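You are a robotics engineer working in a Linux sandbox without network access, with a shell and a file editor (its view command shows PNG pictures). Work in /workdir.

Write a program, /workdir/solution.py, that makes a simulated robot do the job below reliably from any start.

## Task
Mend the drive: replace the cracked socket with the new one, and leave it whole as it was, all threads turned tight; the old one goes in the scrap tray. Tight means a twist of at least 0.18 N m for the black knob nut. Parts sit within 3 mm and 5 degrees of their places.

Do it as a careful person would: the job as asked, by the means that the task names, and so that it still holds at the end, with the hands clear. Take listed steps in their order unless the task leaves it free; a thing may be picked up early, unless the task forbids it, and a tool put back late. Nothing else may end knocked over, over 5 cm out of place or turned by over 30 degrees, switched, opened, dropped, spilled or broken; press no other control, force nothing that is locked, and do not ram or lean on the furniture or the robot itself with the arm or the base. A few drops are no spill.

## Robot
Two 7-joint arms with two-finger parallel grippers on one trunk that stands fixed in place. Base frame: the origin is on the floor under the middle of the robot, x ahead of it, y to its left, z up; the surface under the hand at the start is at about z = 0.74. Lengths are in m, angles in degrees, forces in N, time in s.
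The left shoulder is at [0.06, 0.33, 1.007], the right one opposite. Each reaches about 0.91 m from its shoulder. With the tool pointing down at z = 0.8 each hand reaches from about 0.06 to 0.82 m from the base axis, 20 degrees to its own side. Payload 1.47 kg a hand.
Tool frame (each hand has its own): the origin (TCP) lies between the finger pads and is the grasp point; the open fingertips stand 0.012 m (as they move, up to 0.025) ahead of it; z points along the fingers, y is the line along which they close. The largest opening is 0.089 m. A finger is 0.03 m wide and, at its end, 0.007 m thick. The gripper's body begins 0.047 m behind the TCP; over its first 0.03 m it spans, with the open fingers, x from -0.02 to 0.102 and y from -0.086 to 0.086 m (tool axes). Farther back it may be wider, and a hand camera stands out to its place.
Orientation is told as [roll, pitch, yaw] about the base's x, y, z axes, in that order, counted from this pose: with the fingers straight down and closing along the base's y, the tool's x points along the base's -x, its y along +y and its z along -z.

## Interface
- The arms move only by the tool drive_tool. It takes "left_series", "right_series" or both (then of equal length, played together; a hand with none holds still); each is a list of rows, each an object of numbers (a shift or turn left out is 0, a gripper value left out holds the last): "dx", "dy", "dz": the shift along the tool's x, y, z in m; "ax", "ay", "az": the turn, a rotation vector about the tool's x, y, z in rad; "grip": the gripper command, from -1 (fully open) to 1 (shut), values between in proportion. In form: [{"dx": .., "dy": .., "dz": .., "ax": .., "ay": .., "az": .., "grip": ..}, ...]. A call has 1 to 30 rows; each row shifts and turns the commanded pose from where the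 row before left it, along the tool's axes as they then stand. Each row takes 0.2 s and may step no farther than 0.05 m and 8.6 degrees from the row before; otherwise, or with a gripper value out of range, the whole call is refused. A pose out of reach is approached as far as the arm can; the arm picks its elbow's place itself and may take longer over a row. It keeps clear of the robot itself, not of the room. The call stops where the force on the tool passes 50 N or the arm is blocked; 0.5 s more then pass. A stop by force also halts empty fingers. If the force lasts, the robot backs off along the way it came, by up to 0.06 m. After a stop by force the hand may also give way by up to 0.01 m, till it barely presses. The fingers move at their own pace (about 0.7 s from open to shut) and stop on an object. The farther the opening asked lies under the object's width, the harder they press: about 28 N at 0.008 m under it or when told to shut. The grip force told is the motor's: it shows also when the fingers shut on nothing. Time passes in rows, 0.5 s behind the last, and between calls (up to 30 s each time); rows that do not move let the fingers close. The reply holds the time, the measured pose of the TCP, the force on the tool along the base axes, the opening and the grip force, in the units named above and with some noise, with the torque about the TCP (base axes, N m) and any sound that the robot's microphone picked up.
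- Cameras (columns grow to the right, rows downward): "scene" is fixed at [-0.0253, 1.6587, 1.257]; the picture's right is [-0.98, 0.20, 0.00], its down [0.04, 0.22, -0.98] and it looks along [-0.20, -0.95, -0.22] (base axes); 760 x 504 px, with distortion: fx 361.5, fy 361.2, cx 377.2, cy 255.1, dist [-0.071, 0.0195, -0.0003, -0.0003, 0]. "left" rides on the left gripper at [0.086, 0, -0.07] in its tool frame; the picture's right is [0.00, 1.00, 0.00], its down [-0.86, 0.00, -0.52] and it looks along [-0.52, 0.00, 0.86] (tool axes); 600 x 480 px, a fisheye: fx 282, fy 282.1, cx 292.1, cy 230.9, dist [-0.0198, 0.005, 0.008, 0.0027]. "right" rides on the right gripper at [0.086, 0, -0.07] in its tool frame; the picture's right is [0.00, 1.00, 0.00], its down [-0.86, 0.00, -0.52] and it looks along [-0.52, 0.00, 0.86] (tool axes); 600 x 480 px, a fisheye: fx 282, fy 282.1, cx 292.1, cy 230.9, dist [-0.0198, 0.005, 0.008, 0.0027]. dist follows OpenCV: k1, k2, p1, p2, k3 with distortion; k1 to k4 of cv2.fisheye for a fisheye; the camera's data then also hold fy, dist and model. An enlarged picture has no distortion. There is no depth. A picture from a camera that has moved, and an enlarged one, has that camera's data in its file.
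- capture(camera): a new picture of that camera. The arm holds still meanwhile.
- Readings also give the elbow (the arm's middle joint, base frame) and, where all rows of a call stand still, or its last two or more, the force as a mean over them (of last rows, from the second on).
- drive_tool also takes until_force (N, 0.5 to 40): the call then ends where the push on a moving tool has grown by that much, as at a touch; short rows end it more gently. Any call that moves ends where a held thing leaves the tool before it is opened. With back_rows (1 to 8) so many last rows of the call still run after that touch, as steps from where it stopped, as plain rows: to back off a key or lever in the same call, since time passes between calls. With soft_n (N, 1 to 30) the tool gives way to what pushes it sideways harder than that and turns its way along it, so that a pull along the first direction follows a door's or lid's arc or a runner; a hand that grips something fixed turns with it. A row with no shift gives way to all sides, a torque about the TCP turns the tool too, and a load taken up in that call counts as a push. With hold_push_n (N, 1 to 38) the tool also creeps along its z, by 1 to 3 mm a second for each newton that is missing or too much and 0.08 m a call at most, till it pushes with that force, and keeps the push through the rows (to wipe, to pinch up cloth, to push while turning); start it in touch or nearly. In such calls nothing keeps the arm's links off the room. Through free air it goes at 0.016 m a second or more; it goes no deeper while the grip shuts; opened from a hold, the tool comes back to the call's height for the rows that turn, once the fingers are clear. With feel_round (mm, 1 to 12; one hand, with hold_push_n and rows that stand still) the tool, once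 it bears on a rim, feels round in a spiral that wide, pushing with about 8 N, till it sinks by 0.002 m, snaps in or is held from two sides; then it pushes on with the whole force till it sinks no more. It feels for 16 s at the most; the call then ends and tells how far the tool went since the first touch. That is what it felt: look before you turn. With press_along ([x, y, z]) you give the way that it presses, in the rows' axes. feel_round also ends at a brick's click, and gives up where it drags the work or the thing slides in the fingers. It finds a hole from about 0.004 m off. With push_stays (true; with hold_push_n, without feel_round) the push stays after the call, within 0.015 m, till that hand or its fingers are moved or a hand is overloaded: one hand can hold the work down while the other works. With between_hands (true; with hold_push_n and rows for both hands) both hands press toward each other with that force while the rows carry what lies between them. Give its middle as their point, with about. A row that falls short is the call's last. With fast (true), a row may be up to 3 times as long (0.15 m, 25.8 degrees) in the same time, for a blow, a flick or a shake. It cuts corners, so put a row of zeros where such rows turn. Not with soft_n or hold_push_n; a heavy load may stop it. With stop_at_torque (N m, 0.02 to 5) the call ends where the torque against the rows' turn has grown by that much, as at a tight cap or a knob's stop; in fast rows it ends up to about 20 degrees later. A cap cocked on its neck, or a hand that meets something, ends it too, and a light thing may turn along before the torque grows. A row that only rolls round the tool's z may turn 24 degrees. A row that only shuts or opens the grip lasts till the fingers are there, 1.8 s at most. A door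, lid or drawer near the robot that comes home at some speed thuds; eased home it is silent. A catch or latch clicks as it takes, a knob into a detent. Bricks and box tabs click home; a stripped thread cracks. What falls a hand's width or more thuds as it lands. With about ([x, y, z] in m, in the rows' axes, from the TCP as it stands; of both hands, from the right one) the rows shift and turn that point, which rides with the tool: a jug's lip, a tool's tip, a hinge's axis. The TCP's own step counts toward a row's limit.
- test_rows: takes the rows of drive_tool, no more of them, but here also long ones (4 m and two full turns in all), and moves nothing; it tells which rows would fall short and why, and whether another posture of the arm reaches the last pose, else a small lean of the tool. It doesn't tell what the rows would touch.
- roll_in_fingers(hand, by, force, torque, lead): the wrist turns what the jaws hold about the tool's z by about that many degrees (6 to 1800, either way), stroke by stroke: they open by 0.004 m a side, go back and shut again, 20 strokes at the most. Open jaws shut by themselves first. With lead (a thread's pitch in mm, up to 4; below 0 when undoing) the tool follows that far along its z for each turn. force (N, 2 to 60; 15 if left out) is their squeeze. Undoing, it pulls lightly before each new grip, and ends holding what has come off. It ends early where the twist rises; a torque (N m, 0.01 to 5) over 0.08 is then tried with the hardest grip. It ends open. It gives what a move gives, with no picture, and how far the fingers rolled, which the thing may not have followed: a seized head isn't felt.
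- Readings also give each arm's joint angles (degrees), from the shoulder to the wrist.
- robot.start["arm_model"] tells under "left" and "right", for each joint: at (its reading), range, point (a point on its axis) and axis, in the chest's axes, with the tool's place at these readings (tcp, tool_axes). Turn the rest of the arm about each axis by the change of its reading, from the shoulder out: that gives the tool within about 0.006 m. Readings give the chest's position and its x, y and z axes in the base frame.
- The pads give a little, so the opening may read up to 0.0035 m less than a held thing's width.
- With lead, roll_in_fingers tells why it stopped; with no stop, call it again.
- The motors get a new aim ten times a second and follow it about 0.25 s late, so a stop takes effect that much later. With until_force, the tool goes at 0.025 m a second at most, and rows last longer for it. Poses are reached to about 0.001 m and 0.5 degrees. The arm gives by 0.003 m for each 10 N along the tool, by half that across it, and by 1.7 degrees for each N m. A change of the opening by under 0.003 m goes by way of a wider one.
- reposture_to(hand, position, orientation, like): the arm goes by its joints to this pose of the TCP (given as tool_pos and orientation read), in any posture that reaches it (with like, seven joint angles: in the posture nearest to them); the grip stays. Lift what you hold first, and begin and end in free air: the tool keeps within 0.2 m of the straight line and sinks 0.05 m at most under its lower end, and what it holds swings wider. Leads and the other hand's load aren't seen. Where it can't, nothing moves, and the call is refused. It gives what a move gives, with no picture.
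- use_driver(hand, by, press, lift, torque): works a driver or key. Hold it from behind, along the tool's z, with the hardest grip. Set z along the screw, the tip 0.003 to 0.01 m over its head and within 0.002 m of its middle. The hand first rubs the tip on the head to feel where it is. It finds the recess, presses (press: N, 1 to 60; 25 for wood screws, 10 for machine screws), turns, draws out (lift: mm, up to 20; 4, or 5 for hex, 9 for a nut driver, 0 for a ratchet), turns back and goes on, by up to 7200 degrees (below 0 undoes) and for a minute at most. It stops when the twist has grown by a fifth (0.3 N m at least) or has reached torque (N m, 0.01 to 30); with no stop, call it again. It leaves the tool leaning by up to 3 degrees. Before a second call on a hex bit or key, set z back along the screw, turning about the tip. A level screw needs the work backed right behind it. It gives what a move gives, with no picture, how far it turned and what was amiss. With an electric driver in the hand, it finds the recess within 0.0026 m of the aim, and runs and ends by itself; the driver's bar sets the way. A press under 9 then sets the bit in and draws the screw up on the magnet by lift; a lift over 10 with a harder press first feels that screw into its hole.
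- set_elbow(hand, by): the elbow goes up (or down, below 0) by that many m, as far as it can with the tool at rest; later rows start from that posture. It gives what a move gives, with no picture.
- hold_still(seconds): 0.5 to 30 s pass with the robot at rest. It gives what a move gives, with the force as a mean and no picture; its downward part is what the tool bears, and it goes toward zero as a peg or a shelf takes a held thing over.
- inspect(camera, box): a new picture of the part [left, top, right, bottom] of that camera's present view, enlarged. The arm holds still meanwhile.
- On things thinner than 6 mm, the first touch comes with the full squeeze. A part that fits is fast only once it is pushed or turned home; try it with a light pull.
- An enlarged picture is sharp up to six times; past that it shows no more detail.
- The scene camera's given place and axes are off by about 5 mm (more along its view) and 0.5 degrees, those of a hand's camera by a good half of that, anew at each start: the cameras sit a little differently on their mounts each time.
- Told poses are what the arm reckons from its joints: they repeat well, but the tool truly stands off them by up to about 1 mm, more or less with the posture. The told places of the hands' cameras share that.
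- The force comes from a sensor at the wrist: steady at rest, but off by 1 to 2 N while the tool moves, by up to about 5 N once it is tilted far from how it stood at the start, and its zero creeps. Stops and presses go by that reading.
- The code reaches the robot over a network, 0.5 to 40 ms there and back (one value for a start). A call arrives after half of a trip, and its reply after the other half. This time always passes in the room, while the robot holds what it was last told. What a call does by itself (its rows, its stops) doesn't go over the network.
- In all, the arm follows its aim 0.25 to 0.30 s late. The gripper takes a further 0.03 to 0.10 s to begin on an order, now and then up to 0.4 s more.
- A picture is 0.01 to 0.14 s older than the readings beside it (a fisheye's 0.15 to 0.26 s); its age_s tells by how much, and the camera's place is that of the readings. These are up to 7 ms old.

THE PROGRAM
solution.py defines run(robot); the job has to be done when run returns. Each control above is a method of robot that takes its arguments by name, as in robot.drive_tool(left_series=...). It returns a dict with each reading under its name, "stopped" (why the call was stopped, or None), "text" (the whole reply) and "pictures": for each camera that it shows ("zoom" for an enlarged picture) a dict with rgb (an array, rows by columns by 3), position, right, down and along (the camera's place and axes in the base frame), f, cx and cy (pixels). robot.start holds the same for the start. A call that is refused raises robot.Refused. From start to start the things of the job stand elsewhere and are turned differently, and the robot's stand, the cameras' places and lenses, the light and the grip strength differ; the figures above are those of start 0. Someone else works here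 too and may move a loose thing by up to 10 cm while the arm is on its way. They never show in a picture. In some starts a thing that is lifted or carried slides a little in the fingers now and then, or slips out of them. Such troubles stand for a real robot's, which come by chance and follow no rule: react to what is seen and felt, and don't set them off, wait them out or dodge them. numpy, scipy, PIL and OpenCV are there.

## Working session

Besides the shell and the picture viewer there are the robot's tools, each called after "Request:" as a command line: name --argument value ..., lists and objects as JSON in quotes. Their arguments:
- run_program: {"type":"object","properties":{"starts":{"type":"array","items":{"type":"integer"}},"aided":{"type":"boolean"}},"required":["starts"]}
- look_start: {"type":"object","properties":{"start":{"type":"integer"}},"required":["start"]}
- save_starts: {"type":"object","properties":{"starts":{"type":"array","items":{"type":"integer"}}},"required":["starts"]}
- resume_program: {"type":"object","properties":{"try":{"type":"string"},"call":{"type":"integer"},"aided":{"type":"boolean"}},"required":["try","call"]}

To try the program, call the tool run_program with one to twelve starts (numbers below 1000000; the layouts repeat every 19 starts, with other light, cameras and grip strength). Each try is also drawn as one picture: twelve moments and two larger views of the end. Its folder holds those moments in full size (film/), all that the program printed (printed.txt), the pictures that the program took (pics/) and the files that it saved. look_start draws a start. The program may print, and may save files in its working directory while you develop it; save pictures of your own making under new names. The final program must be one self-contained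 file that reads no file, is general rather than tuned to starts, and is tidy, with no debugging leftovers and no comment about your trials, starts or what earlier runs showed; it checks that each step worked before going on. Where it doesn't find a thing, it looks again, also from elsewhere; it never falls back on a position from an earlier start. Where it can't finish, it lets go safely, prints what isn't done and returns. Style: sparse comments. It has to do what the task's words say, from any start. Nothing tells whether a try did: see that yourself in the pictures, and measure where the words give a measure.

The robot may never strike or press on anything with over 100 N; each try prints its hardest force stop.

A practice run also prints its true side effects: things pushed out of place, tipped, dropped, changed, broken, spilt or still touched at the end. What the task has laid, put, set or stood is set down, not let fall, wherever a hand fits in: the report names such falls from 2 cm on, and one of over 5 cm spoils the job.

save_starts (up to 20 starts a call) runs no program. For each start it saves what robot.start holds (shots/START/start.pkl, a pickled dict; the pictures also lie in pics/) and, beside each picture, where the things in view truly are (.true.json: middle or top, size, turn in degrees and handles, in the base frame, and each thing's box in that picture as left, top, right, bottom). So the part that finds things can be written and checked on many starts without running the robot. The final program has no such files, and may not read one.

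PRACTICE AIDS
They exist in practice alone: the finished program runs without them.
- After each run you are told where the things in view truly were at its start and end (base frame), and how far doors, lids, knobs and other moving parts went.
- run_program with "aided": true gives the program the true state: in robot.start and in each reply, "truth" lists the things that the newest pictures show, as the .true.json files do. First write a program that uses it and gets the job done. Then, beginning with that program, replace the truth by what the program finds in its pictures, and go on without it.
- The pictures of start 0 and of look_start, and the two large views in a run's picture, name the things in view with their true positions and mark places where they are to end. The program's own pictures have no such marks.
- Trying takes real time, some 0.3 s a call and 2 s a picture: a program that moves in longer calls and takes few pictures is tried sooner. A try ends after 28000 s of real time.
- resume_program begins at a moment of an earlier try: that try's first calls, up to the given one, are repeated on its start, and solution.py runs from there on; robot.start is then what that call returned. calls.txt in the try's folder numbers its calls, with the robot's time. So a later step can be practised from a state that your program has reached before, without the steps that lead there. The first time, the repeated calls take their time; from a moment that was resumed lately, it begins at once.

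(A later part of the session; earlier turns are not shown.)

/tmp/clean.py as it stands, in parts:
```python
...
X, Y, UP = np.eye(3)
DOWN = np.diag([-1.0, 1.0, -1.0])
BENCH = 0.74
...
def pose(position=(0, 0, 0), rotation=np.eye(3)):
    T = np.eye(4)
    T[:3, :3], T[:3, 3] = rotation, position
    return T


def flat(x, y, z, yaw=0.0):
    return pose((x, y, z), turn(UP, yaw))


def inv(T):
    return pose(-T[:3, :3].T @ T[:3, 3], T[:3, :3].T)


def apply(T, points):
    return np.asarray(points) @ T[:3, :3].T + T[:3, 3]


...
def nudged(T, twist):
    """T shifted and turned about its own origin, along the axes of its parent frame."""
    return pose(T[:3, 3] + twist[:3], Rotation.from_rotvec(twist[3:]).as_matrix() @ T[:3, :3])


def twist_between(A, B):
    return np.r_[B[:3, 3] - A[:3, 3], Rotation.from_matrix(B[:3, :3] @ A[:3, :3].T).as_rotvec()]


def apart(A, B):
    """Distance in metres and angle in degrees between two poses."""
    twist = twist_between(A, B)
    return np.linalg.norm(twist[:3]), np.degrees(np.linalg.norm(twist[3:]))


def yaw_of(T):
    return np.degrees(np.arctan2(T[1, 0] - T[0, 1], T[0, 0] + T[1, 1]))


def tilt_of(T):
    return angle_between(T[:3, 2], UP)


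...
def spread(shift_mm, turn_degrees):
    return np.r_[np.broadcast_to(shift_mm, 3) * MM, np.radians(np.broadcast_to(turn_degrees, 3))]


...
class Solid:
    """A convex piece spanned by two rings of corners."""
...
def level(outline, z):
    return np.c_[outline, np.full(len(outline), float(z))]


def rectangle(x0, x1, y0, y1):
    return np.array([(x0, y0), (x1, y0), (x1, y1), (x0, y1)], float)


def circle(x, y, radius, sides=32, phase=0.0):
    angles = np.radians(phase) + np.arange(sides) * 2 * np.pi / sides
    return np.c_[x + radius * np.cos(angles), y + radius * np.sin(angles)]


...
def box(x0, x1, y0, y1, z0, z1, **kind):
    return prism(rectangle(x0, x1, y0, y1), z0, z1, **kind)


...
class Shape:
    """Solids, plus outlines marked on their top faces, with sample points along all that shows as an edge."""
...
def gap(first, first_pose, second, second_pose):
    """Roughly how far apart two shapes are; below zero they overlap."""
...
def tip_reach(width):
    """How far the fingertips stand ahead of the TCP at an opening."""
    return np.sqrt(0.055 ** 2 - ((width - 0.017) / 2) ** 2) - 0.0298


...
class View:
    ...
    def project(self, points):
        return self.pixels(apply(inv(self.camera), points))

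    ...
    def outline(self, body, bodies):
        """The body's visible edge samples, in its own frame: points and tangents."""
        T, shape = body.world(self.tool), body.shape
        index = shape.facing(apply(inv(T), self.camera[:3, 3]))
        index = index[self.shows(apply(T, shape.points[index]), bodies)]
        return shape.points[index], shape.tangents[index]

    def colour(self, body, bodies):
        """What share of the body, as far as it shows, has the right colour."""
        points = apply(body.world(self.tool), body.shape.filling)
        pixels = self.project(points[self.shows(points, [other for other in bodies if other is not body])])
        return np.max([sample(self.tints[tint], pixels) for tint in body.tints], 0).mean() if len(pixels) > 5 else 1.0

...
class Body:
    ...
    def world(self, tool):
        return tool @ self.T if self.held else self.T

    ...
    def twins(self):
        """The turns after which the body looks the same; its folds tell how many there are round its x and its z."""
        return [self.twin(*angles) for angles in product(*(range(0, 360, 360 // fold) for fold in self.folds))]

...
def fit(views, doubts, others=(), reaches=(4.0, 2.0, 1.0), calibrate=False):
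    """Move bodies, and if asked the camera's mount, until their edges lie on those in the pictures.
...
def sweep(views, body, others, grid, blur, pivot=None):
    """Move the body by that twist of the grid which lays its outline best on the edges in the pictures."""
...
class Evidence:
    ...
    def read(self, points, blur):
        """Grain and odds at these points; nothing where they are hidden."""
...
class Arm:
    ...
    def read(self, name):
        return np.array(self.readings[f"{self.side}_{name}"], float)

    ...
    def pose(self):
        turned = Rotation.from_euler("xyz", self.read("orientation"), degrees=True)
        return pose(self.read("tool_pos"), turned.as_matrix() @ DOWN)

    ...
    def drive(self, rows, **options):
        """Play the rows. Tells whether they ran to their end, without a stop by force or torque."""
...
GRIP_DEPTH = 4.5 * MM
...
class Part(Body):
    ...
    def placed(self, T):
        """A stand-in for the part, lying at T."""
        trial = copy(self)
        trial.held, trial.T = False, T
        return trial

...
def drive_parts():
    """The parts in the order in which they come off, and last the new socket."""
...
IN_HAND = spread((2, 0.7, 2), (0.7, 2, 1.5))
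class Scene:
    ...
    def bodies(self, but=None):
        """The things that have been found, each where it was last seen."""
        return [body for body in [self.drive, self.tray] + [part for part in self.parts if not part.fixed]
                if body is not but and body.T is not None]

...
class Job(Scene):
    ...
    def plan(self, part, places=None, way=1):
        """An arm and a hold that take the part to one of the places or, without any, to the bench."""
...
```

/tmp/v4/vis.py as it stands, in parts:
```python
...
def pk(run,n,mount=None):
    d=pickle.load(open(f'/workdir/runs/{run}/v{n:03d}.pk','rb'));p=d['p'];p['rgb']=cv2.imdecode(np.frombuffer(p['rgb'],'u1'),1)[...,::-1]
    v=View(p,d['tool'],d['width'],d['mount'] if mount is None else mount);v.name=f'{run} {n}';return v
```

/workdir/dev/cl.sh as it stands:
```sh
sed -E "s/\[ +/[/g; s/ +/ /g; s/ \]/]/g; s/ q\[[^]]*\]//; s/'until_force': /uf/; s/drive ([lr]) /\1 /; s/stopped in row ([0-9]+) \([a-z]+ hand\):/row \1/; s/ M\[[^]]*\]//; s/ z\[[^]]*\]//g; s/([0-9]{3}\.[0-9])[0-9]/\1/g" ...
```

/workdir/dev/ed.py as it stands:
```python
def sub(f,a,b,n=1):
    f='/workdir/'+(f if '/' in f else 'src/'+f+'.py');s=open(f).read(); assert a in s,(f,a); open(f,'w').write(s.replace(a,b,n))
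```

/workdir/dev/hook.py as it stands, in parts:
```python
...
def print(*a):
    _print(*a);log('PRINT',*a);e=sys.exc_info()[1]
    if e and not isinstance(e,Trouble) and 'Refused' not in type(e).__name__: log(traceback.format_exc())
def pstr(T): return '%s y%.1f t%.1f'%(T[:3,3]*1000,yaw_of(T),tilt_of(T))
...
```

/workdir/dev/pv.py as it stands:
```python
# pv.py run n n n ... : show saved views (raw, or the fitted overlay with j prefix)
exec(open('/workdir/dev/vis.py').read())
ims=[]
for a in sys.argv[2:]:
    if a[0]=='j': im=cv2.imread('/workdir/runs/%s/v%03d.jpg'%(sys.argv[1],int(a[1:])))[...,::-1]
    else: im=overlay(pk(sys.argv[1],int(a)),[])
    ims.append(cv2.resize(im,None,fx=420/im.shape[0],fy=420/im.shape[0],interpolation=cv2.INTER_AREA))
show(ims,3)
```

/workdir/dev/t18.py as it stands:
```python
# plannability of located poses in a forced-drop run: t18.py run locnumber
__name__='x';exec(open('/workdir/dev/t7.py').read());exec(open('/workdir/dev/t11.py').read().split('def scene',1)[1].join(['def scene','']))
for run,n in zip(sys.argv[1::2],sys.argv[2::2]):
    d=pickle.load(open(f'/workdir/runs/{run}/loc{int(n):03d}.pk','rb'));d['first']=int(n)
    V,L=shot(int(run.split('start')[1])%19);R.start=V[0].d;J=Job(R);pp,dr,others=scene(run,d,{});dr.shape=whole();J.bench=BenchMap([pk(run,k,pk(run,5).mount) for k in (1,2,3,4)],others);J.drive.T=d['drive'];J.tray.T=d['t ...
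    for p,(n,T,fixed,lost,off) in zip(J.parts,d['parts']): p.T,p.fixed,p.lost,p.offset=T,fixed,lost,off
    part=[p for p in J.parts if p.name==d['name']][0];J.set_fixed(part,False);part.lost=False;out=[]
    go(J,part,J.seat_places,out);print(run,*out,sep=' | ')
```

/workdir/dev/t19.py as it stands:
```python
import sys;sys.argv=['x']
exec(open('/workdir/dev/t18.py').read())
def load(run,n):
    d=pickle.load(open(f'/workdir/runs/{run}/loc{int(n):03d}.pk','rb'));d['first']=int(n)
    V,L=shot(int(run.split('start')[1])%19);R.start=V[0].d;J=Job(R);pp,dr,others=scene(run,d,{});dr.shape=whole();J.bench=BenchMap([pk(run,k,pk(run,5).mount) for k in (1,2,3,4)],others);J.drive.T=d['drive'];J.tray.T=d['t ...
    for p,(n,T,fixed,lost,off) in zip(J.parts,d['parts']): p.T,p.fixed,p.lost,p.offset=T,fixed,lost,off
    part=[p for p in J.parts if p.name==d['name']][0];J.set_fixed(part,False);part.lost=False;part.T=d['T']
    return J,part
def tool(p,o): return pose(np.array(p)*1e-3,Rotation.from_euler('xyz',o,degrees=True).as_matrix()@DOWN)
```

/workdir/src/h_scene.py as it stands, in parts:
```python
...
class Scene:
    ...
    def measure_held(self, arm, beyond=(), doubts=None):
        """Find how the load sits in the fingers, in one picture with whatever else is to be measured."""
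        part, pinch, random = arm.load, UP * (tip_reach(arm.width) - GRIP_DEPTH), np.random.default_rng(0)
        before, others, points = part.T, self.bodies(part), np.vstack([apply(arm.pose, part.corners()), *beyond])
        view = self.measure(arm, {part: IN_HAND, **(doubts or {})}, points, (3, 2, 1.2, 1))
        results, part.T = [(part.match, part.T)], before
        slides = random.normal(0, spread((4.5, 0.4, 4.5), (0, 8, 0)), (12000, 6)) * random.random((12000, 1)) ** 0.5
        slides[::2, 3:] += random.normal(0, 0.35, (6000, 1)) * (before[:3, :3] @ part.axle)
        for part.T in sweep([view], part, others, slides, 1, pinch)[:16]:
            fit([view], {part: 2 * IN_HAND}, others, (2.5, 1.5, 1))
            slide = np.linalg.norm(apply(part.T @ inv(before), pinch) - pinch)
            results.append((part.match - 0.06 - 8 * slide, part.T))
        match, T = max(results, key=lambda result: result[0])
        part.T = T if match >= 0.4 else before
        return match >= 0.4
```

```bash
cd /workdir; cat dev/vis.py | head -40; cat > dev/t31.py <<'EOF'
# spring in hand: overlay hypotheses. t31.py run n
import sys;A=sys.argv[1:];sys.argv=['x']
exec(open('/workdir/dev/t7.py').read().split('def setup')[0])
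import re
def before_of(run,n):
    for l in open(f'/workdir/runs/{run}/log.txt'):
        m=re.match(r'  fit \[%d\] (.*?) m([\d.-]+) \[(.*?)\] r\[(.*?)\] d\[(.*?)\]'%n,l)
        if m:
            T=pose(np.array(m[3].split(),float)*1e-3,Rotation.from_euler('xyz',np.array(m[4].split(),float),degrees=True).as_matrix()@DOWN)
            d=np.array(m[5].split(),float)/[1e3,1e3,1e3,57.3,57.3,57.3]
            return T,nudged(T,-d)
def alts(view,part,before,width=.0112):
    pinch,random=UP*(tip_reach(width)-GRIP_DEPTH),np.random.default_rng(0)
    part.T=before;fit([view],{part:IN_HAND},[],(3,2,1.2,1));res=[(part.match,0,part.T)];part.T=before
    slides = random.normal(0, spread((4.5, 0.4, 4.5), (0, 8, 0)), (12000, 6)) * random.random((12000, 1)) ** 0.5
    slides[::2, 3:] += random.normal(0, 0.35, (6000, 1)) * (before[:3, :3] @ part.axle)
    for part.T in sweep([view], part, [], slides, 1, pinch)[:16]:
        fit([view], {part: 2 * IN_HAND}, [], (2.5, 1.5, 1))
        slide = np.linalg.norm(apply(part.T @ inv(before), pinch) - pinch)
        res.append((part.match,0.06+8*slide,part.T))
    return res
def over(view,part,T):
    part.T=T;im=(255*(view.rgb/255)**0.7).astype('u1');im=cv2.resize(im,None,fx=2,fy=2,interpolation=cv2.INTER_CUBIC)
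    P=view.project(apply(part.world(view.tool),view.outline(part,[part])[0]))*2+.5
    for u in P: cv2.circle(im,(int(u[0]*16),int(u[1]*16)),20,(255,0,0),-1,cv2.LINE_AA,4)
    return im,P
if __name__=='__main__' and A:
  ims=[]
  for run,n in zip(A[::2],A[1::2]):
    n=int(n);view=pk(run,n);part=drive_parts()[3];part.held=True;T1,T0=before_of(run,n)
    res=alts(view,part,T0)
    for m,pen,T in res[:1]+sorted(res[1:],key=lambda r:r[1]-r[0])[:5]: print('m%.2f pen%.2f'%(m,pen),(twist_between(T0,T)*[1e3,1e3,1e3,57.3,57.3,57.3]).round(1))
    best=max(res,key=lambda r:r[0]-r[1])
    a,P=over(view,part,res[0][2]);b,_=over(view,part,best[2])
    x0,y0=np.maximum(P.min(0).astype(int)-50,0);x1,y1=P.max(0).astype(int)+50
    for im in (a,b):
        im=im[y0:y1,x0:x1][::-1,::-1];ims.append(cv2.resize(im,(int(im.shape[1]*900/im.shape[0]),900),interpolation=cv2.INTER_AREA))
  cv2.imwrite('/tmp/m.png',np.hstack(ims)[...,::-1])
EOF
python3 dev/t31.py 034_start144 137 034_start144 225
```

```text
import pickle,glob,os,sys,time
for f in ['a_head','b_solid','c_parts','d_view','e_find']:
    if os.path.exists(f'/workdir/src/{f}.py'): exec(compile(open(f'/workdir/src/{f}.py').read(),f,'exec'))
np.set_printoptions(precision=2,suppress=True,linewidth=200)
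def tool_of(d,side): return pose(d[side+'_tool_pos'],Rotation.from_euler('xyz',d[side+'_orientation'],degrees=True).as_matrix()@DOWN)
def load(f,mount,side=None):
    d=pickle.load(open(f,'rb'));side=side or d['side']
    p=d['pictures'].get(side) or d['pictures']['zoom']
    v=View(p,tool_of(d,side),d[side+'_grip_width'],mount);v.d=d;v.name=f[-22:];return v
def overlay(v,bodies,z=1,grip=False):
    im=(255*(v.rgb/255)**0.7).astype('u1');im=cv2.resize(im,None,fx=z,fy=z,interpolation=cv2.INTER_CUBIC)
    cols=[(255,0,0),(255,255,0),(0,255,255),(255,0,255),(0,255,0),(255,128,0),(128,128,255),(255,255,255)]
    for i,b in enumerate(bodies):
        if not hasattr(b.shape,'points'): continue
        P,_=v.outline(b,bodies)
        for u in (v.project(apply(b.world(v.tool),P))+.5)*z-.5: cv2.circle(im,(int(u[0]*16),int(u[1]*16)),14,cols[i%8],-1,cv2.LINE_AA,4)
    if grip:
        for s in v.hand.solids:
            for a,b,*_ in s.edges():
                u=v.project(apply(v.tool,np.linspace(a,b,12)))*z
                if np.abs(u).max()<3000: cv2.polylines(im,[u.astype('i4')],False,(0,255,0))
    im=np.ascontiguousarray(im[::-1,::-1]);cv2.putText(im,getattr(v,'name',''),(3,14),0,.45,(255,255,0))
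    return im
def show(ims,cols=3,f='/tmp/m.png'):
    h=max(i.shape[0] for i in ims);w=max(i.shape[1] for i in ims);W=np.zeros((h*((len(ims)+cols-1)//cols),w*cols,3),'u1')
    for k,i in enumerate(ims): W[h*(k//cols):h*(k//cols)+i.shape[0],w*(k%cols):w*(k%cols)+i.shape[1]]=i
    cv2.imwrite(f,W[...,::-1])
def pstr(T): return '%s yaw %.2f tilt %.2f'%(T[:3,3]*1000,yaw_of(T),tilt_of(T))
def ortho(v,T,z,xr,yr,res=0.2):
    xs=np.arange(*xr,res);ys=np.arange(*yr,res)[::-1]
    X=np.stack([*np.meshgrid(xs,ys),np.full((len(ys),len(xs)),z)],-1)*MM
    u=v.project(apply(T,X)).astype('f4')
    im=cv2.remap((255*(v.rgb/255)**0.7).astype('u1'),u,None,cv2.INTER_LINEAR)
    for x in range(int(np.ceil(xr[0]/10))*10,int(xr[1]),10):
        i=int(round((x-xr[0])/res));im[::4,i]=(255,0,0);cv2.putText(im,str(x),(i+2,10),0,.35,(255,255,0))
    for y in range(int(np.ceil(yr[0]/10))*10,int(yr[1]),10):
        i=int(round((ys[0]-y)/res))
        if 0<=i<len(ys): im[i,::4]=(255,0,0);cv2.putText(im,str(y),(0,i-2),0,.35,(255,255,0))
    return im

m0.77 pen0.00 [-0.1  0.1 -0.1  0.  -0.   0.1]
m0.87 pen0.08 [ 3.1  0.7  0.5  0.   6.1 -0.1]
m0.87 pen0.08 [3.3 0.6 0.2 0.1 6.3 0.1]
m0.86 pen0.08 [2.5 0.5 1.1 0.1 5.9 0.3]
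m0.86 pen0.08 [2.8 0.6 0.8 0.1 6.  0.2]
m0.85 pen0.08 [ 3.8  0.4 -0.3  0.1  6.5  0.4]
m0.69 pen0.00 [-0.5  0.3 -0.3  0.1 -0.3  0.7]
m0.85 pen0.10 [-2.1  1.1  4.6  0.2  3.4  1.3]
m0.85 pen0.10 [-2.1  0.9  4.6  0.1  3.4  1.6]
m0.82 pen0.08 [ 0.9  1.1 -1.9 -0.   1.4  0.5]
m0.77 pen0.07 [-0.8  0.5 -0.1  0.9 -0.6  1. ]
m0.76 pen0.08 [0.  0.8 2.1 0.  5.3 0.7]
```

View /tmp/m.png

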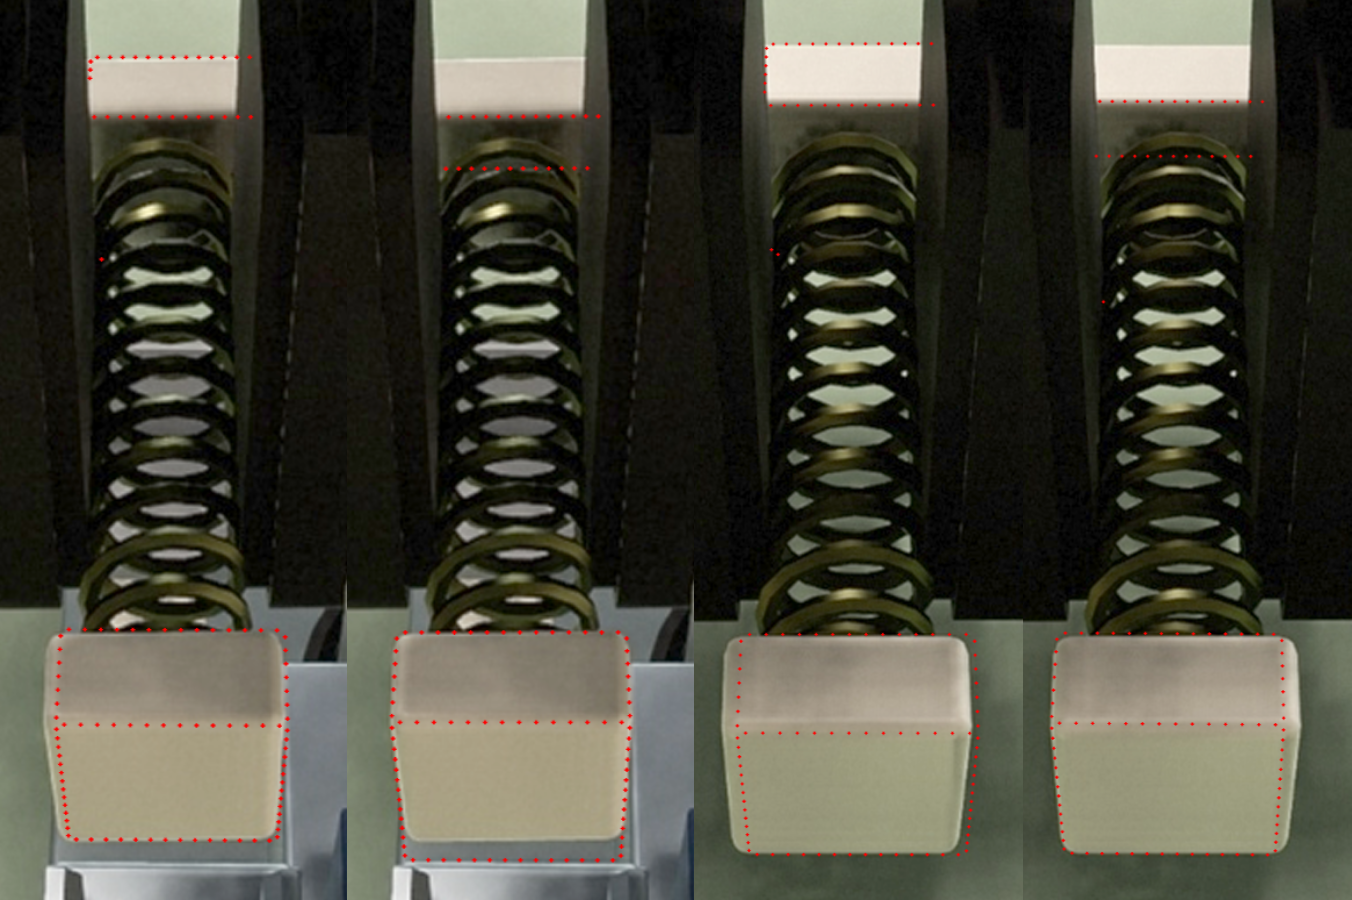

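```bash
cd /workdir; nproc; grep -n "filling" -B2 -A3 src/b_solid.py; grep -n "def pk" -A6 dev/*.py src/*.py | head -20
```

```text
2
103-
104-    @cached_property
105:    def filling(self):
106-        """Points scattered through the inside."""
107-        points = np.random.default_rng(0).uniform(self.corners.min(0), self.corners.max(0), (2000, 3))
108-        return points[np.any([solid.distance(points) < 0 for solid in self.solids if solid.drawn], axis=0)][:50]
dev/vis.py:54:def pk(run,n,mount=None):
dev/vis.py-55-    d=pickle.load(open(f'/workdir/runs/{run}/v{n:03d}.pk','rb'));p=d['p'];p['rgb']=cv2.imdecode(np.frombuffer(p['rgb'],'u1'),1)[...,::-1]
dev/vis.py-56-    v=View(p,d['tool'],d['width'],d['mount'] if mount is None else mount);v.name=f'{run} {n}';return v
```

```bash
cd /workdir; cat > dev/t32.py <<'EOF'
# spring in hand: cache the alternatives for model variants. t32.py half height tag
import sys;B=sys.argv[1:];sys.argv=['x']
exec(open('/workdir/dev/t31.py').read().split("if __name__")[0])
half,lo,hi,tag=float(B[0]),float(B[1]),float(B[2]),B[3]
def shape():
    coil = circle(0, 6.8, 5.75, 12)
    solids = [box(side * 23.55, side * 30.45, -half, half, lo, hi) for side in (1, -1)]
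    solids.append(Solid(np.c_[np.full(12, -23.55), coil], np.c_[np.full(12, 23.55), coil], drawn=False))
    return Shape(solids, spacing=1.0)
S=shape();out=[]
for f in sorted(glob.glob('/workdir/runs/0[23]*/log.txt')):
    run=f.split('/')[3]
    if run<'026': continue
    L=open(f).read().split('\n')
    for i,l in enumerate(L):
        if not l.startswith('  held'): continue
        j=i-1
        while not L[j].startswith('  fit'): j-=1
        m=re.match(r'  fit \[(\d+)\] spring pack',L[j])
        if not m or not L[j+1].startswith('     true'): continue
        t=re.match(r'\s*true \{\[(.*?)\] y([\d.-]+) t(\d+)',L[j+1]);n=int(m[1])
        if not t or not os.path.exists(f'/workdir/runs/{run}/v{n:03d}.pk'): continue
        view=pk(run,n);part=drive_parts()[3];part.shape=S;part.held=True;T1,T0=before_of(run,n)
        width=pickle.load(open(f'/workdir/runs/{run}/v{n:03d}.pk','rb'))['width']
        res=[];pinch=UP*(tip_reach(width)-GRIP_DEPTH)
        for mt,pen,T in alts(view,part,T0,width):
            part.T=T;W=view.tool@T
            e=np.linalg.norm(apply(W,S.middle)-np.array(t[1].split(','),float))*1e3
            te=min(abs(tilt_of(W@tw)-float(t[3])) for tw in part.twins())
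            ye=abs((yaw_of(W)-float(t[2])+90)%180-90)
            tops=np.vstack([level(rectangle(s*25,s*29,-4,4),z) for s in(1,-1) for z in (12,)]+[level(rectangle(s*26,s*28,-2,2),12) for s in(1,-1)])
            res.append(dict(m=mt,T=T,slide=np.linalg.norm(apply(T@inv(T0),pinch)-pinch),rot=apart(T,T0)[1],col=view.colour(part,[part]),e=e,te=te,ye=ye,pitch=np.degrees(np.arcsin(W[2,0]))))
        out.append((run,n,width,T0,res))
pickle.dump(out,open(f'/tmp/spr_{tag}.pk','wb'));print(len(out))
EOF
export OMP_NUM_THREADS=1 OPENBLAS_NUM_THREADS=1; time (python3 dev/t32.py 6.8 0 13.65 a & python3 dev/t32.py 7.02 0 13.65 b; wait)
```

```text
506
506
real	5m16.525s
user	9m34.387s
sys	0m42.128s
```

```bash
cd /workdir; cat > dev/t33.py <<'EOF'
import pickle,numpy as np,sys
for tag in sys.argv[1:]:
    D=pickle.load(open(f'/tmp/spr_{tag}.pk','rb'))
    bad=lambda r:r['e']>3.2 or r['te']>3.5 or r['ye']>3.5
    ok=[d for d in D if any(not bad(r) for r in d[4])]
    print(tag,len(D),'solvable',len(ok),'first bad',sum(bad(d[4][0]) for d in ok),'median m',np.median([d[4][0]['m'] for d in ok]).round(3),'p10',np.percentile([d[4][0]['m'] for d in ok],10).round(2),'median e',np.median([d[4][0]['e'] for d in ok]).round(2))
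    for c0,cs,cr,cc in [(.06,8,0,0),(.1,8,0,0),(.06,16,0,0),(.06,8,.005,0),(.06,8,.01,0),(.06,8,0,.3),(.06,8,0,.6),(.06,8,.005,.3),(.06,8,.005,.6),(.04,8,.008,.5),(.06,8,0,1),(.06,12,.005,1)]:
        wrong=[]
        for run,n,w,T0,res in ok:
            sc=[r['m']+cc*r['col']-(k>0)*(c0+cs*r['slide']+cr*r['rot']) for k,r in enumerate(res)]
            k=int(np.argmax(sc))
            if bad(res[k]): wrong.append((run[1:3]+'_'+run.split('start')[1],n,k>0,bad(res[0])))
        print('  ',(c0,cs,cr,cc),'wrong',len(wrong),'spoilt',sum(not w[3] for w in wrong),'unmended',sum(w[3] for w in wrong),[w[:2] for w in wrong if not w[3]])
EOF
python3 dev/t33.py a b
```

```text
a 506 solvable 480 first bad 26 median m 0.843 p10 0.72 median e 1.32
   (0.06, 8, 0, 0) wrong 26 spoilt 12 unmended 14 [('26_127', 45), ('26_127', 56), ('28_121', 120), ('28_130', 182), ('28_130', 265), ('34_140', 130), ('34_142', 157), ('34_144', 137), ('34_144', 190), ('34_144', 203), ('34_144', 225), ('34_147', 104)]
   (0.1, 8, 0, 0) wrong 21 spoilt 5 unmended 16 [('26_127', 56), ('34_140', 130), ('34_142', 157), ('34_144', 203), ('34_144', 225)]
   (0.06, 16, 0, 0) wrong 20 spoilt 5 unmended 15 [('26_127', 56), ('34_140', 130), ('34_142', 157), ('34_144', 137), ('34_144', 203)]
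   (0.06, 8, 0.005, 0) wrong 19 spoilt 3 unmended 16 [('34_140', 130), ('34_142', 157), ('34_144', 203)]
   (0.06, 8, 0.01, 0) wrong 19 spoilt 2 unmended 17 [('34_140', 130), ('34_144', 203)]
   (0.06, 8, 0, 0.3) wrong 24 spoilt 9 unmended 15 [('26_127', 45), ('26_127', 56), ('27_127', 59), ('28_130', 182), ('34_140', 130), ('34_142', 157), ('34_144', 101), ('34_144', 190), ('34_144', 203)]
   (0.06, 8, 0, 0.6) wrong 25 spoilt 10 unmended 15 [('26_127', 45), ('26_127', 56), ('26_9', 46), ('27_127', 59), ('28_130', 182), ('34_140', 130), ('34_142', 157), ('34_144', 101), ('34_144', 190), ('34_144', 203)]
   (0.06, 8, 0.005, 0.3) wrong 19 spoilt 4 unmended 15 [('26_127', 56), ('34_140', 130), ('34_142', 157), ('34_144', 203)]
   (0.06, 8, 0.005, 0.6) wrong 20 spoilt 5 unmended 15 [('26_127', 56), ('34_140', 130), ('34_142', 157), ('34_144', 101), ('34_144', 203)]
   (0.04, 8, 0.008, 0.5) wrong 19 spoilt 3 unmended 16 [('26_127', 56), ('34_140', 130), ('34_144', 203)]
   (0.06, 8, 0, 1) wrong 27 spoilt 12 unmended 15 [('26_127', 12), ('26_127', 56), ('26_9', 46), ('26_9', 67), ('26_9', 120), ('26_9', 141), ('27_127', 59), ('27_9', 24), ('34_140', 130), ('34_142', 157), ('34_144', 101), ('34_144', 203)]
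   (0.06, 12, 0.005, 1) wrong 21 spoilt 6 unmended 15 [('26_127', 56), ('26_9', 46), ('27_127', 59), ('34_142', 157), ('34_144', 101), ('34_144', 203)]
b 506 solvable 478 first bad 23 median m 0.847 p10 0.71 median e 1.3
   (0.06, 8, 0, 0) wrong 28 spoilt 14 unmended 14 [('26_9', 8), ('26_9', 184), ('27_9', 25), ('28_121', 109), ('28_130', 23), ('28_130', 85), ('28_130', 129), ('28_130', 142), ('28_130', 155), ('28_130', 196), ('28_130', 261), ('28_130', 287), ('34_144', 203), ('34_150', 112)]
   (0.1, 8, 0, 0) wrong 19 spoilt 4 unmended 15 [('27_9', 25), ('28_130', 85), ('28_130', 129), ('34_144', 203)]
   (0.06, 16, 0, 0) wrong 18 spoilt 5 unmended 13 [('27_9', 25), ('28_130', 85), ('28_130', 129), ('28_130', 261), ('34_144', 203)]
   (0.06, 8, 0.005, 0) wrong 24 spoilt 9 unmended 15 [('26_9', 184), ('27_9', 25), ('28_121', 109), ('28_130', 23), ('28_130', 85), ('28_130', 129), ('28_130', 196), ('28_130', 261), ('34_144', 203)]
   (0.06, 8, 0.01, 0) wrong 23 spoilt 6 unmended 17 [('27_9', 25), ('28_121', 109), ('28_130', 23), ('28_130', 85), ('28_130', 129), ('34_144', 203)]
   (0.06, 8, 0, 0.3) wrong 29 spoilt 14 unmended 15 [('26_127', 12), ('26_9', 184), ('27_9', 25), ('28_121', 109), ('28_130', 23), ('28_130', 85), ('28_130', 129), ('28_130', 142), ('28_130', 155), ('28_130', 196), ('28_130', 235), ('28_130', 261), ('28_130', 287), ('34_144', 203)]
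   (0.06, 8, 0, 0.6) wrong 30 spoilt 16 unmended 14 [('26_127', 12), ('26_9', 95), ('26_9', 120), ('26_9', 162), ('26_9', 184), ('27_9', 25), ('28_121', 109), ('28_130', 23), ('28_130', 129), ('28_130', 142), ('28_130', 155), ('28_130', 196), ('28_130', 235), ('28_130', 261), ('28_130', 287), ('34_144', 203)]
   (0.06, 8, 0.005, 0.3) wrong 27 spoilt 10 unmended 17 [('26_9', 184), ('27_9', 25), ('28_121', 109), ('28_130', 23), ('28_130', 85), ('28_130', 129), ('28_130', 155), ('28_130', 196), ('28_130', 261), ('34_144', 203)]
   (0.06, 8, 0.005, 0.6) wrong 26 spoilt 9 unmended 17 [('26_9', 120), ('27_9', 25), ('28_121', 109), ('28_130', 23), ('28_130', 129), ('28_130', 142), ('28_130', 155), ('28_130', 196), ('34_144', 203)]
   (0.04, 8, 0.008, 0.5) wrong 27 spoilt 10 unmended 17 [('26_9', 184), ('27_9', 25), ('28_121', 109), ('28_130', 23), ('28_130', 129), ('28_130', 142), ('28_130', 155), ('28_130', 196), ('28_130', 235), ('34_144', 203)]
   (0.06, 8, 0, 1) wrong 36 spoilt 22 unmended 14 [('26_127', 12), ('26_9', 46), ('26_9', 90), ('26_9', 95), ('26_9', 120), ('26_9', 162), ('26_9', 183), ('26_9', 184), ('27_127', 59), ('27_127', 60), ('27_9', 24), ('27_9', 25), ('28_121', 109), ('28_130', 23), ('28_130', 129), ('28_130', 142), ('28_130', 155), ('28_130', 196), ('28_130', 235), ('28_130', 287), ('29_134', 110), ('34_144', 203)]
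   (0.06, 12, 0.005, 1) wrong 24 spoilt 9 unmended 15 [('26_127', 12), ('26_9', 95), ('26_9', 120), ('26_9', 162), ('27_9', 25), ('28_130', 23), ('28_130', 129), ('28_130', 155), ('34_144', 203)]
```

```bash
cd /workdir; cp -r src old/src_v9; python3 - <<'EOF'
exec(open('/workdir/dev/ed.py').read())
sub('h_scene','results.append((part.match - 0.06 - 8 * slide, part.T))','results.append((part.match - 0.06 - 8 * slide - 0.005 * apart(before, part.T)[1], part.T))')
EOF
grep -l "does not snap" runs/*/printed.txt; cat runs/034_start146/printed.txt; grep -n "NOTE\|^> drag" runs/034_start146/log.txt | cut -c1-200 | tail -32
```

```text
runs/028_start130/printed.txt
runs/029_start134/printed.txt
runs/034_start140/printed.txt
runs/034_start142/printed.txt
runs/034_start144/printed.txt
runs/034_start145/printed.txt
guard: it slipped out of the fingers
spring pack: it slipped out of the fingers
spring pack: the left hand was stopped in row 3 (left hand): the held thing left the tool; the commanded pose is now the measured one
spring pack: the fingers met something on the way to it
spring pack: the left hand was stopped in row 3 (left hand): the held thing left the tool; the commanded pose is now the measured one
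spring pack: no hand can get at it
spring pack: no hand can get at it
spring pack: no hand can get at it
spring pack: no hand can get at it
spring pack: no hand can get at it
spring pack: no hand can get at it
spring pack: no hand can get at it
Stopped: the spring pack could not be moved. Not done: fit the spring pack; fit the guard; fit the second knob nut; fit the first knob nut.
798:NOTE located True spring pack [729.33 260.89 744.13] y-110.5 t7.0 m0.80 {[0.728, 0.26, 0.75] y69.0 t174 z[0.74, 0.761]} loc148
799:> drag spring pack (real 2125)
827:NOTE located True spring pack [729.62 260.68 744.5 ] y-110.5 t6.4 m0.78 {[0.729, 0.26, 0.75] y69.0 t174 z[0.74, 0.761]} loc154
828:> drag spring pack (real 2221)
856:NOTE located True spring pack [730.18 261.45 744.25] y-110.4 t6.8 m0.74 {[0.729, 0.26, 0.75] y69.0 t174 z[0.74, 0.761]} loc160
857:> drag spring pack (real 2313)
885:NOTE located True spring pack [730.35 261.34 744.51] y-111.6 t7.1 m0.82 {[0.729, 0.26, 0.75] y68.0 t174 z[0.74, 0.761]} loc166
886:> drag spring pack (real 2397)
914:NOTE located True spring pack [730.69 261.61 744.36] y-112.0 t6.9 m0.83 {[0.73, 0.26, 0.75] y68.0 t174 z[0.74, 0.761]} loc172
915:> drag spring pack (real 2486)
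943:NOTE located True spring pack [730.61 261.52 744.45] y-112.6 t6.8 m0.80 {[0.73, 0.26, 0.75] y67.0 t174 z[0.74, 0.761]} loc178
944:> drag spring pack (real 2571)
972:NOTE located True spring pack [731.25 261.33 744.61] y-113.3 t6.9 m0.80 {[0.73, 0.26, 0.75] y66.0 t174 z[0.74, 0.761]} loc184
973:> drag spring pack (real 2656)
1001:NOTE located True spring pack [730.5  261.34 744.71] y-113.6 t6.9 m0.81 {[0.73, 0.26, 0.75] y66.0 t174 z[0.74, 0.761]} loc190
1002:> drag spring pack (real 2743)
1030:NOTE located True spring pack [730.77 261.33 744.71] y-114.5 t7.2 m0.83 {[0.73, 0.261, 0.75] y65.0 t174 z[0.74, 0.761]} loc196
1031:> drag spring pack (real 2832)
1059:NOTE located True spring pack [730.87 261.75 744.52] y-114.9 t6.7 m0.84 {[0.73, 0.261, 0.75] y65.0 t174 z[0.74, 0.761]} loc202
1060:> drag spring pack (real 2924)
1082:NOTE located True spring pack [730.73 261.49 744.73] y-115.0 t7.0 m0.81 {[0.73, 0.261, 0.75] y65.0 t174 z[0.74, 0.761]} loc208
1095:> drag spring pack (real 3013)
1114:NOTE located True spring pack [730.99 261.57 744.07] y-114.8 t6.9 m0.81 {[0.73, 0.261, 0.75] y65.0 t174 z[0.74, 0.761]} loc217
1127:> drag spring pack (real 3095)
1146:NOTE located True spring pack [731.12 261.94 744.75] y-114.9 t6.8 m0.81 {[0.73, 0.261, 0.75] y65.0 t174 z[0.74, 0.761]} loc226
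1159:> drag spring pack (real 3172)
1178:NOTE located True spring pack [730.92 261.23 744.49] y-115.0 t6.9 m0.83 {[0.73, 0.261, 0.75] y65.0 t174 z[0.74, 0.761]} loc235
1191:> drag spring pack (real 3253)
1210:NOTE located True spring pack [730.96 261.3  744.48] y-115.0 t7.3 m0.82 {[0.73, 0.261, 0.75] y65.0 t174 z[0.74, 0.761]} loc244
1223:> drag spring pack (real 3336)
1242:NOTE located True spring pack [730.84 261.63 744.53] y-114.9 t7.2 m0.81 {[0.73, 0.261, 0.75] y65.0 t174 z[0.74, 0.761]} loc253
1255:> drag spring pack (real 3419)
```

```bash
cd /workdir; sed -n 799,812p runs/034_start146/log.txt | bash dev/cl.sh 200; cat > dev/t34.py <<'EOF'
exec(open('/workdir/dev/t19.py').read())
for n in (94,137,143,248):
    J,p=load('034_start146',n)
    print(n,pstr(p.T),'in drive',pstr(inv(J.drive.T)@p.T),'plan',bool(J.plan(p)))
    for o in J.bodies(p):
        g=gap(p.shape,p.T,o.shape,o.T)
        if g<.06:
            if o in J.parts:
                can=bool(J.plan(o));T,o.T=o.T,None;w=bool(J.plan(p));fl=p.placed(flat(*p.T[:2,3],BENCH,yaw_of(p.T)));wf=bool(J.plan(fl));o.T=T
                print('   ',o.name,'gap %.1f'%(g*1e3),pstr(inv(J.drive.T)@o.T),'takeable',can,'frees',w,'frees flat',wf)
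            else: print('   ',o.name,'gap %.1f'%(g*1e3))
    print('   slides',[(inv(J.drive.T)[:3,:3]@s*1e3).round()[:2].tolist() for s in islice(J.slides(p),6)])
EOF
python3 dev/t34.py 2>&1 | tail -30; python3 dev/pv.py 034_start146 141 142 146 147 148 251
```

```text
> drag spring pack (real 2125)
 c687 l t1380 n3 p[722.6 281.7 980.9] o[-0.2 0.2 -70.7] F[0.2 0.1 0.1] w74.4 
 c688 repos l t1382 n0 p[714.9 254.3 980.5] o[16.3 -4.2 -165.5] F[0.6 -0.3 0.1] w74.4 
 c689 l t1384 n1 p[714.9 254.3 980.6] o[16.3 -4.2 -165.5] F[0.68 -0.23 0.1] w3.3 
 c690 l t1385 n5 p[714.4 253.9 883.1] o[16.7 -4.5 -165.6] F[0.7 -0.3 0.] w3.3 
 c691 l t1390 n23 {uf5.0} p[714.4 254.5 791.] o[16.3 -4.2 -165.6] F[0.7 -0.3 0.2] w3.3 
 c692 l t1392 n5 {uf3} p[715.2 254.9 781.1] o[16.3 -4.1 -165.5] F[1.2 -0.5 1.] w3.3 row 5 TOUCH 
 c693 l t1396 n17 {'hold_push_n': 7} p[764.4 254.7 765.] o[16.2 -4.2 -165.6] F[0. 0. 1.] w3.3 
 c694 l t1397 n4 p[764.8 254.4 795.] o[16.3 -4.2 -165.5] F[0.7 -0.4 0.2] w3.3 
 c695 l t1399 n6 p[739.2 257.3 980.7] o[16.3 -4.1 -165.5] F[0.6 -0.3 0.3] w3.3 
 c696 repos l t1402 n0 p[717.1 283.6 1020.7] o[0.1 -0.1 -70.4] F[0.5 -0.2 0.1] w3.3 
 c697 l t1403 n1 p[717.1 283.4 1020.4] o[0.1 -0.1 -70.4] F[0.44 -0.49 0.02] w74.4 
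 c698 l t1404 n3 p[715.9 283.7 1019.4] o[0.1 -0.1 -70.4] F[0.31 -0.31 -0.14] w74.4 
 c700 repos l t1408 n0 p[716.2 266.9 1019.7] o[0.2 -0.1 174.6] F[0.5 -0.6 -0.1] w74.4 
94 [603.06 257.53 740.08] yaw -157.02 tilt 0.27 in drive [-118.29 -104.03    0.28] yaw -47.45 tilt 0.32 plan True
    drive gap -0.3
    first knob nut gap 12.1 [-222.08   -2.73    1.98] yaw 113.72 tilt 0.87 takeable True frees True frees flat False
    spring pack gap 10.6 [-163.71   13.81    4.61] yaw -0.23 tilt 6.78 takeable True frees True frees flat False
   slides [[-52.0, -61.0], [27.0, -75.0], [51.0, -62.0]]
137 [779.3  260.87 744.34] yaw -109.79 tilt 6.79 in drive [-181.8    59.71    4.15] yaw -0.29 tilt 6.90 plan True
    drive gap 23.0
    first knob nut gap 26.5 [-223.5    -3.92    1.66] yaw 113.67 tilt 0.77 takeable True frees True frees flat False
    guard gap 13.5 [-148.44  -71.59   -0.28] yaw -57.19 tilt 0.48 takeable True frees True frees flat False
   slides [[-79.0, -13.0]]
143 [779.39 260.88 744.63] yaw -109.88 tilt 6.64 in drive [-181.84   59.78    4.44] yaw -0.38 tilt 6.75 plan True
    drive gap 23.1
    first knob nut gap 26.5 [-223.5    -3.92    1.66] yaw 113.67 tilt 0.77 takeable True frees True frees flat False
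    guard gap 13.7 [-148.44  -71.59   -0.28] yaw -57.19 tilt 0.48 takeable True frees True frees flat False
   slides [[-79.0, -13.0]]
248 [730.96 261.3  744.48] yaw -114.95 tilt 7.28 in drive [-166.06   13.99    4.28] yaw -5.45 tilt 7.38 plan False
    drive gap 6.7
    first knob nut gap 11.5 [-223.5    -3.92    1.66] yaw 113.67 tilt 0.77 takeable True frees False frees flat False
    guard gap 1.3 [-148.44  -71.59   -0.28] yaw -57.19 tilt 0.48 takeable True frees True frees flat False
   slides [[-17.0, 47.0], [-32.0, 39.0], [0.0, 50.0], [-27.0, 75.0], [-51.0, 62.0]]
```

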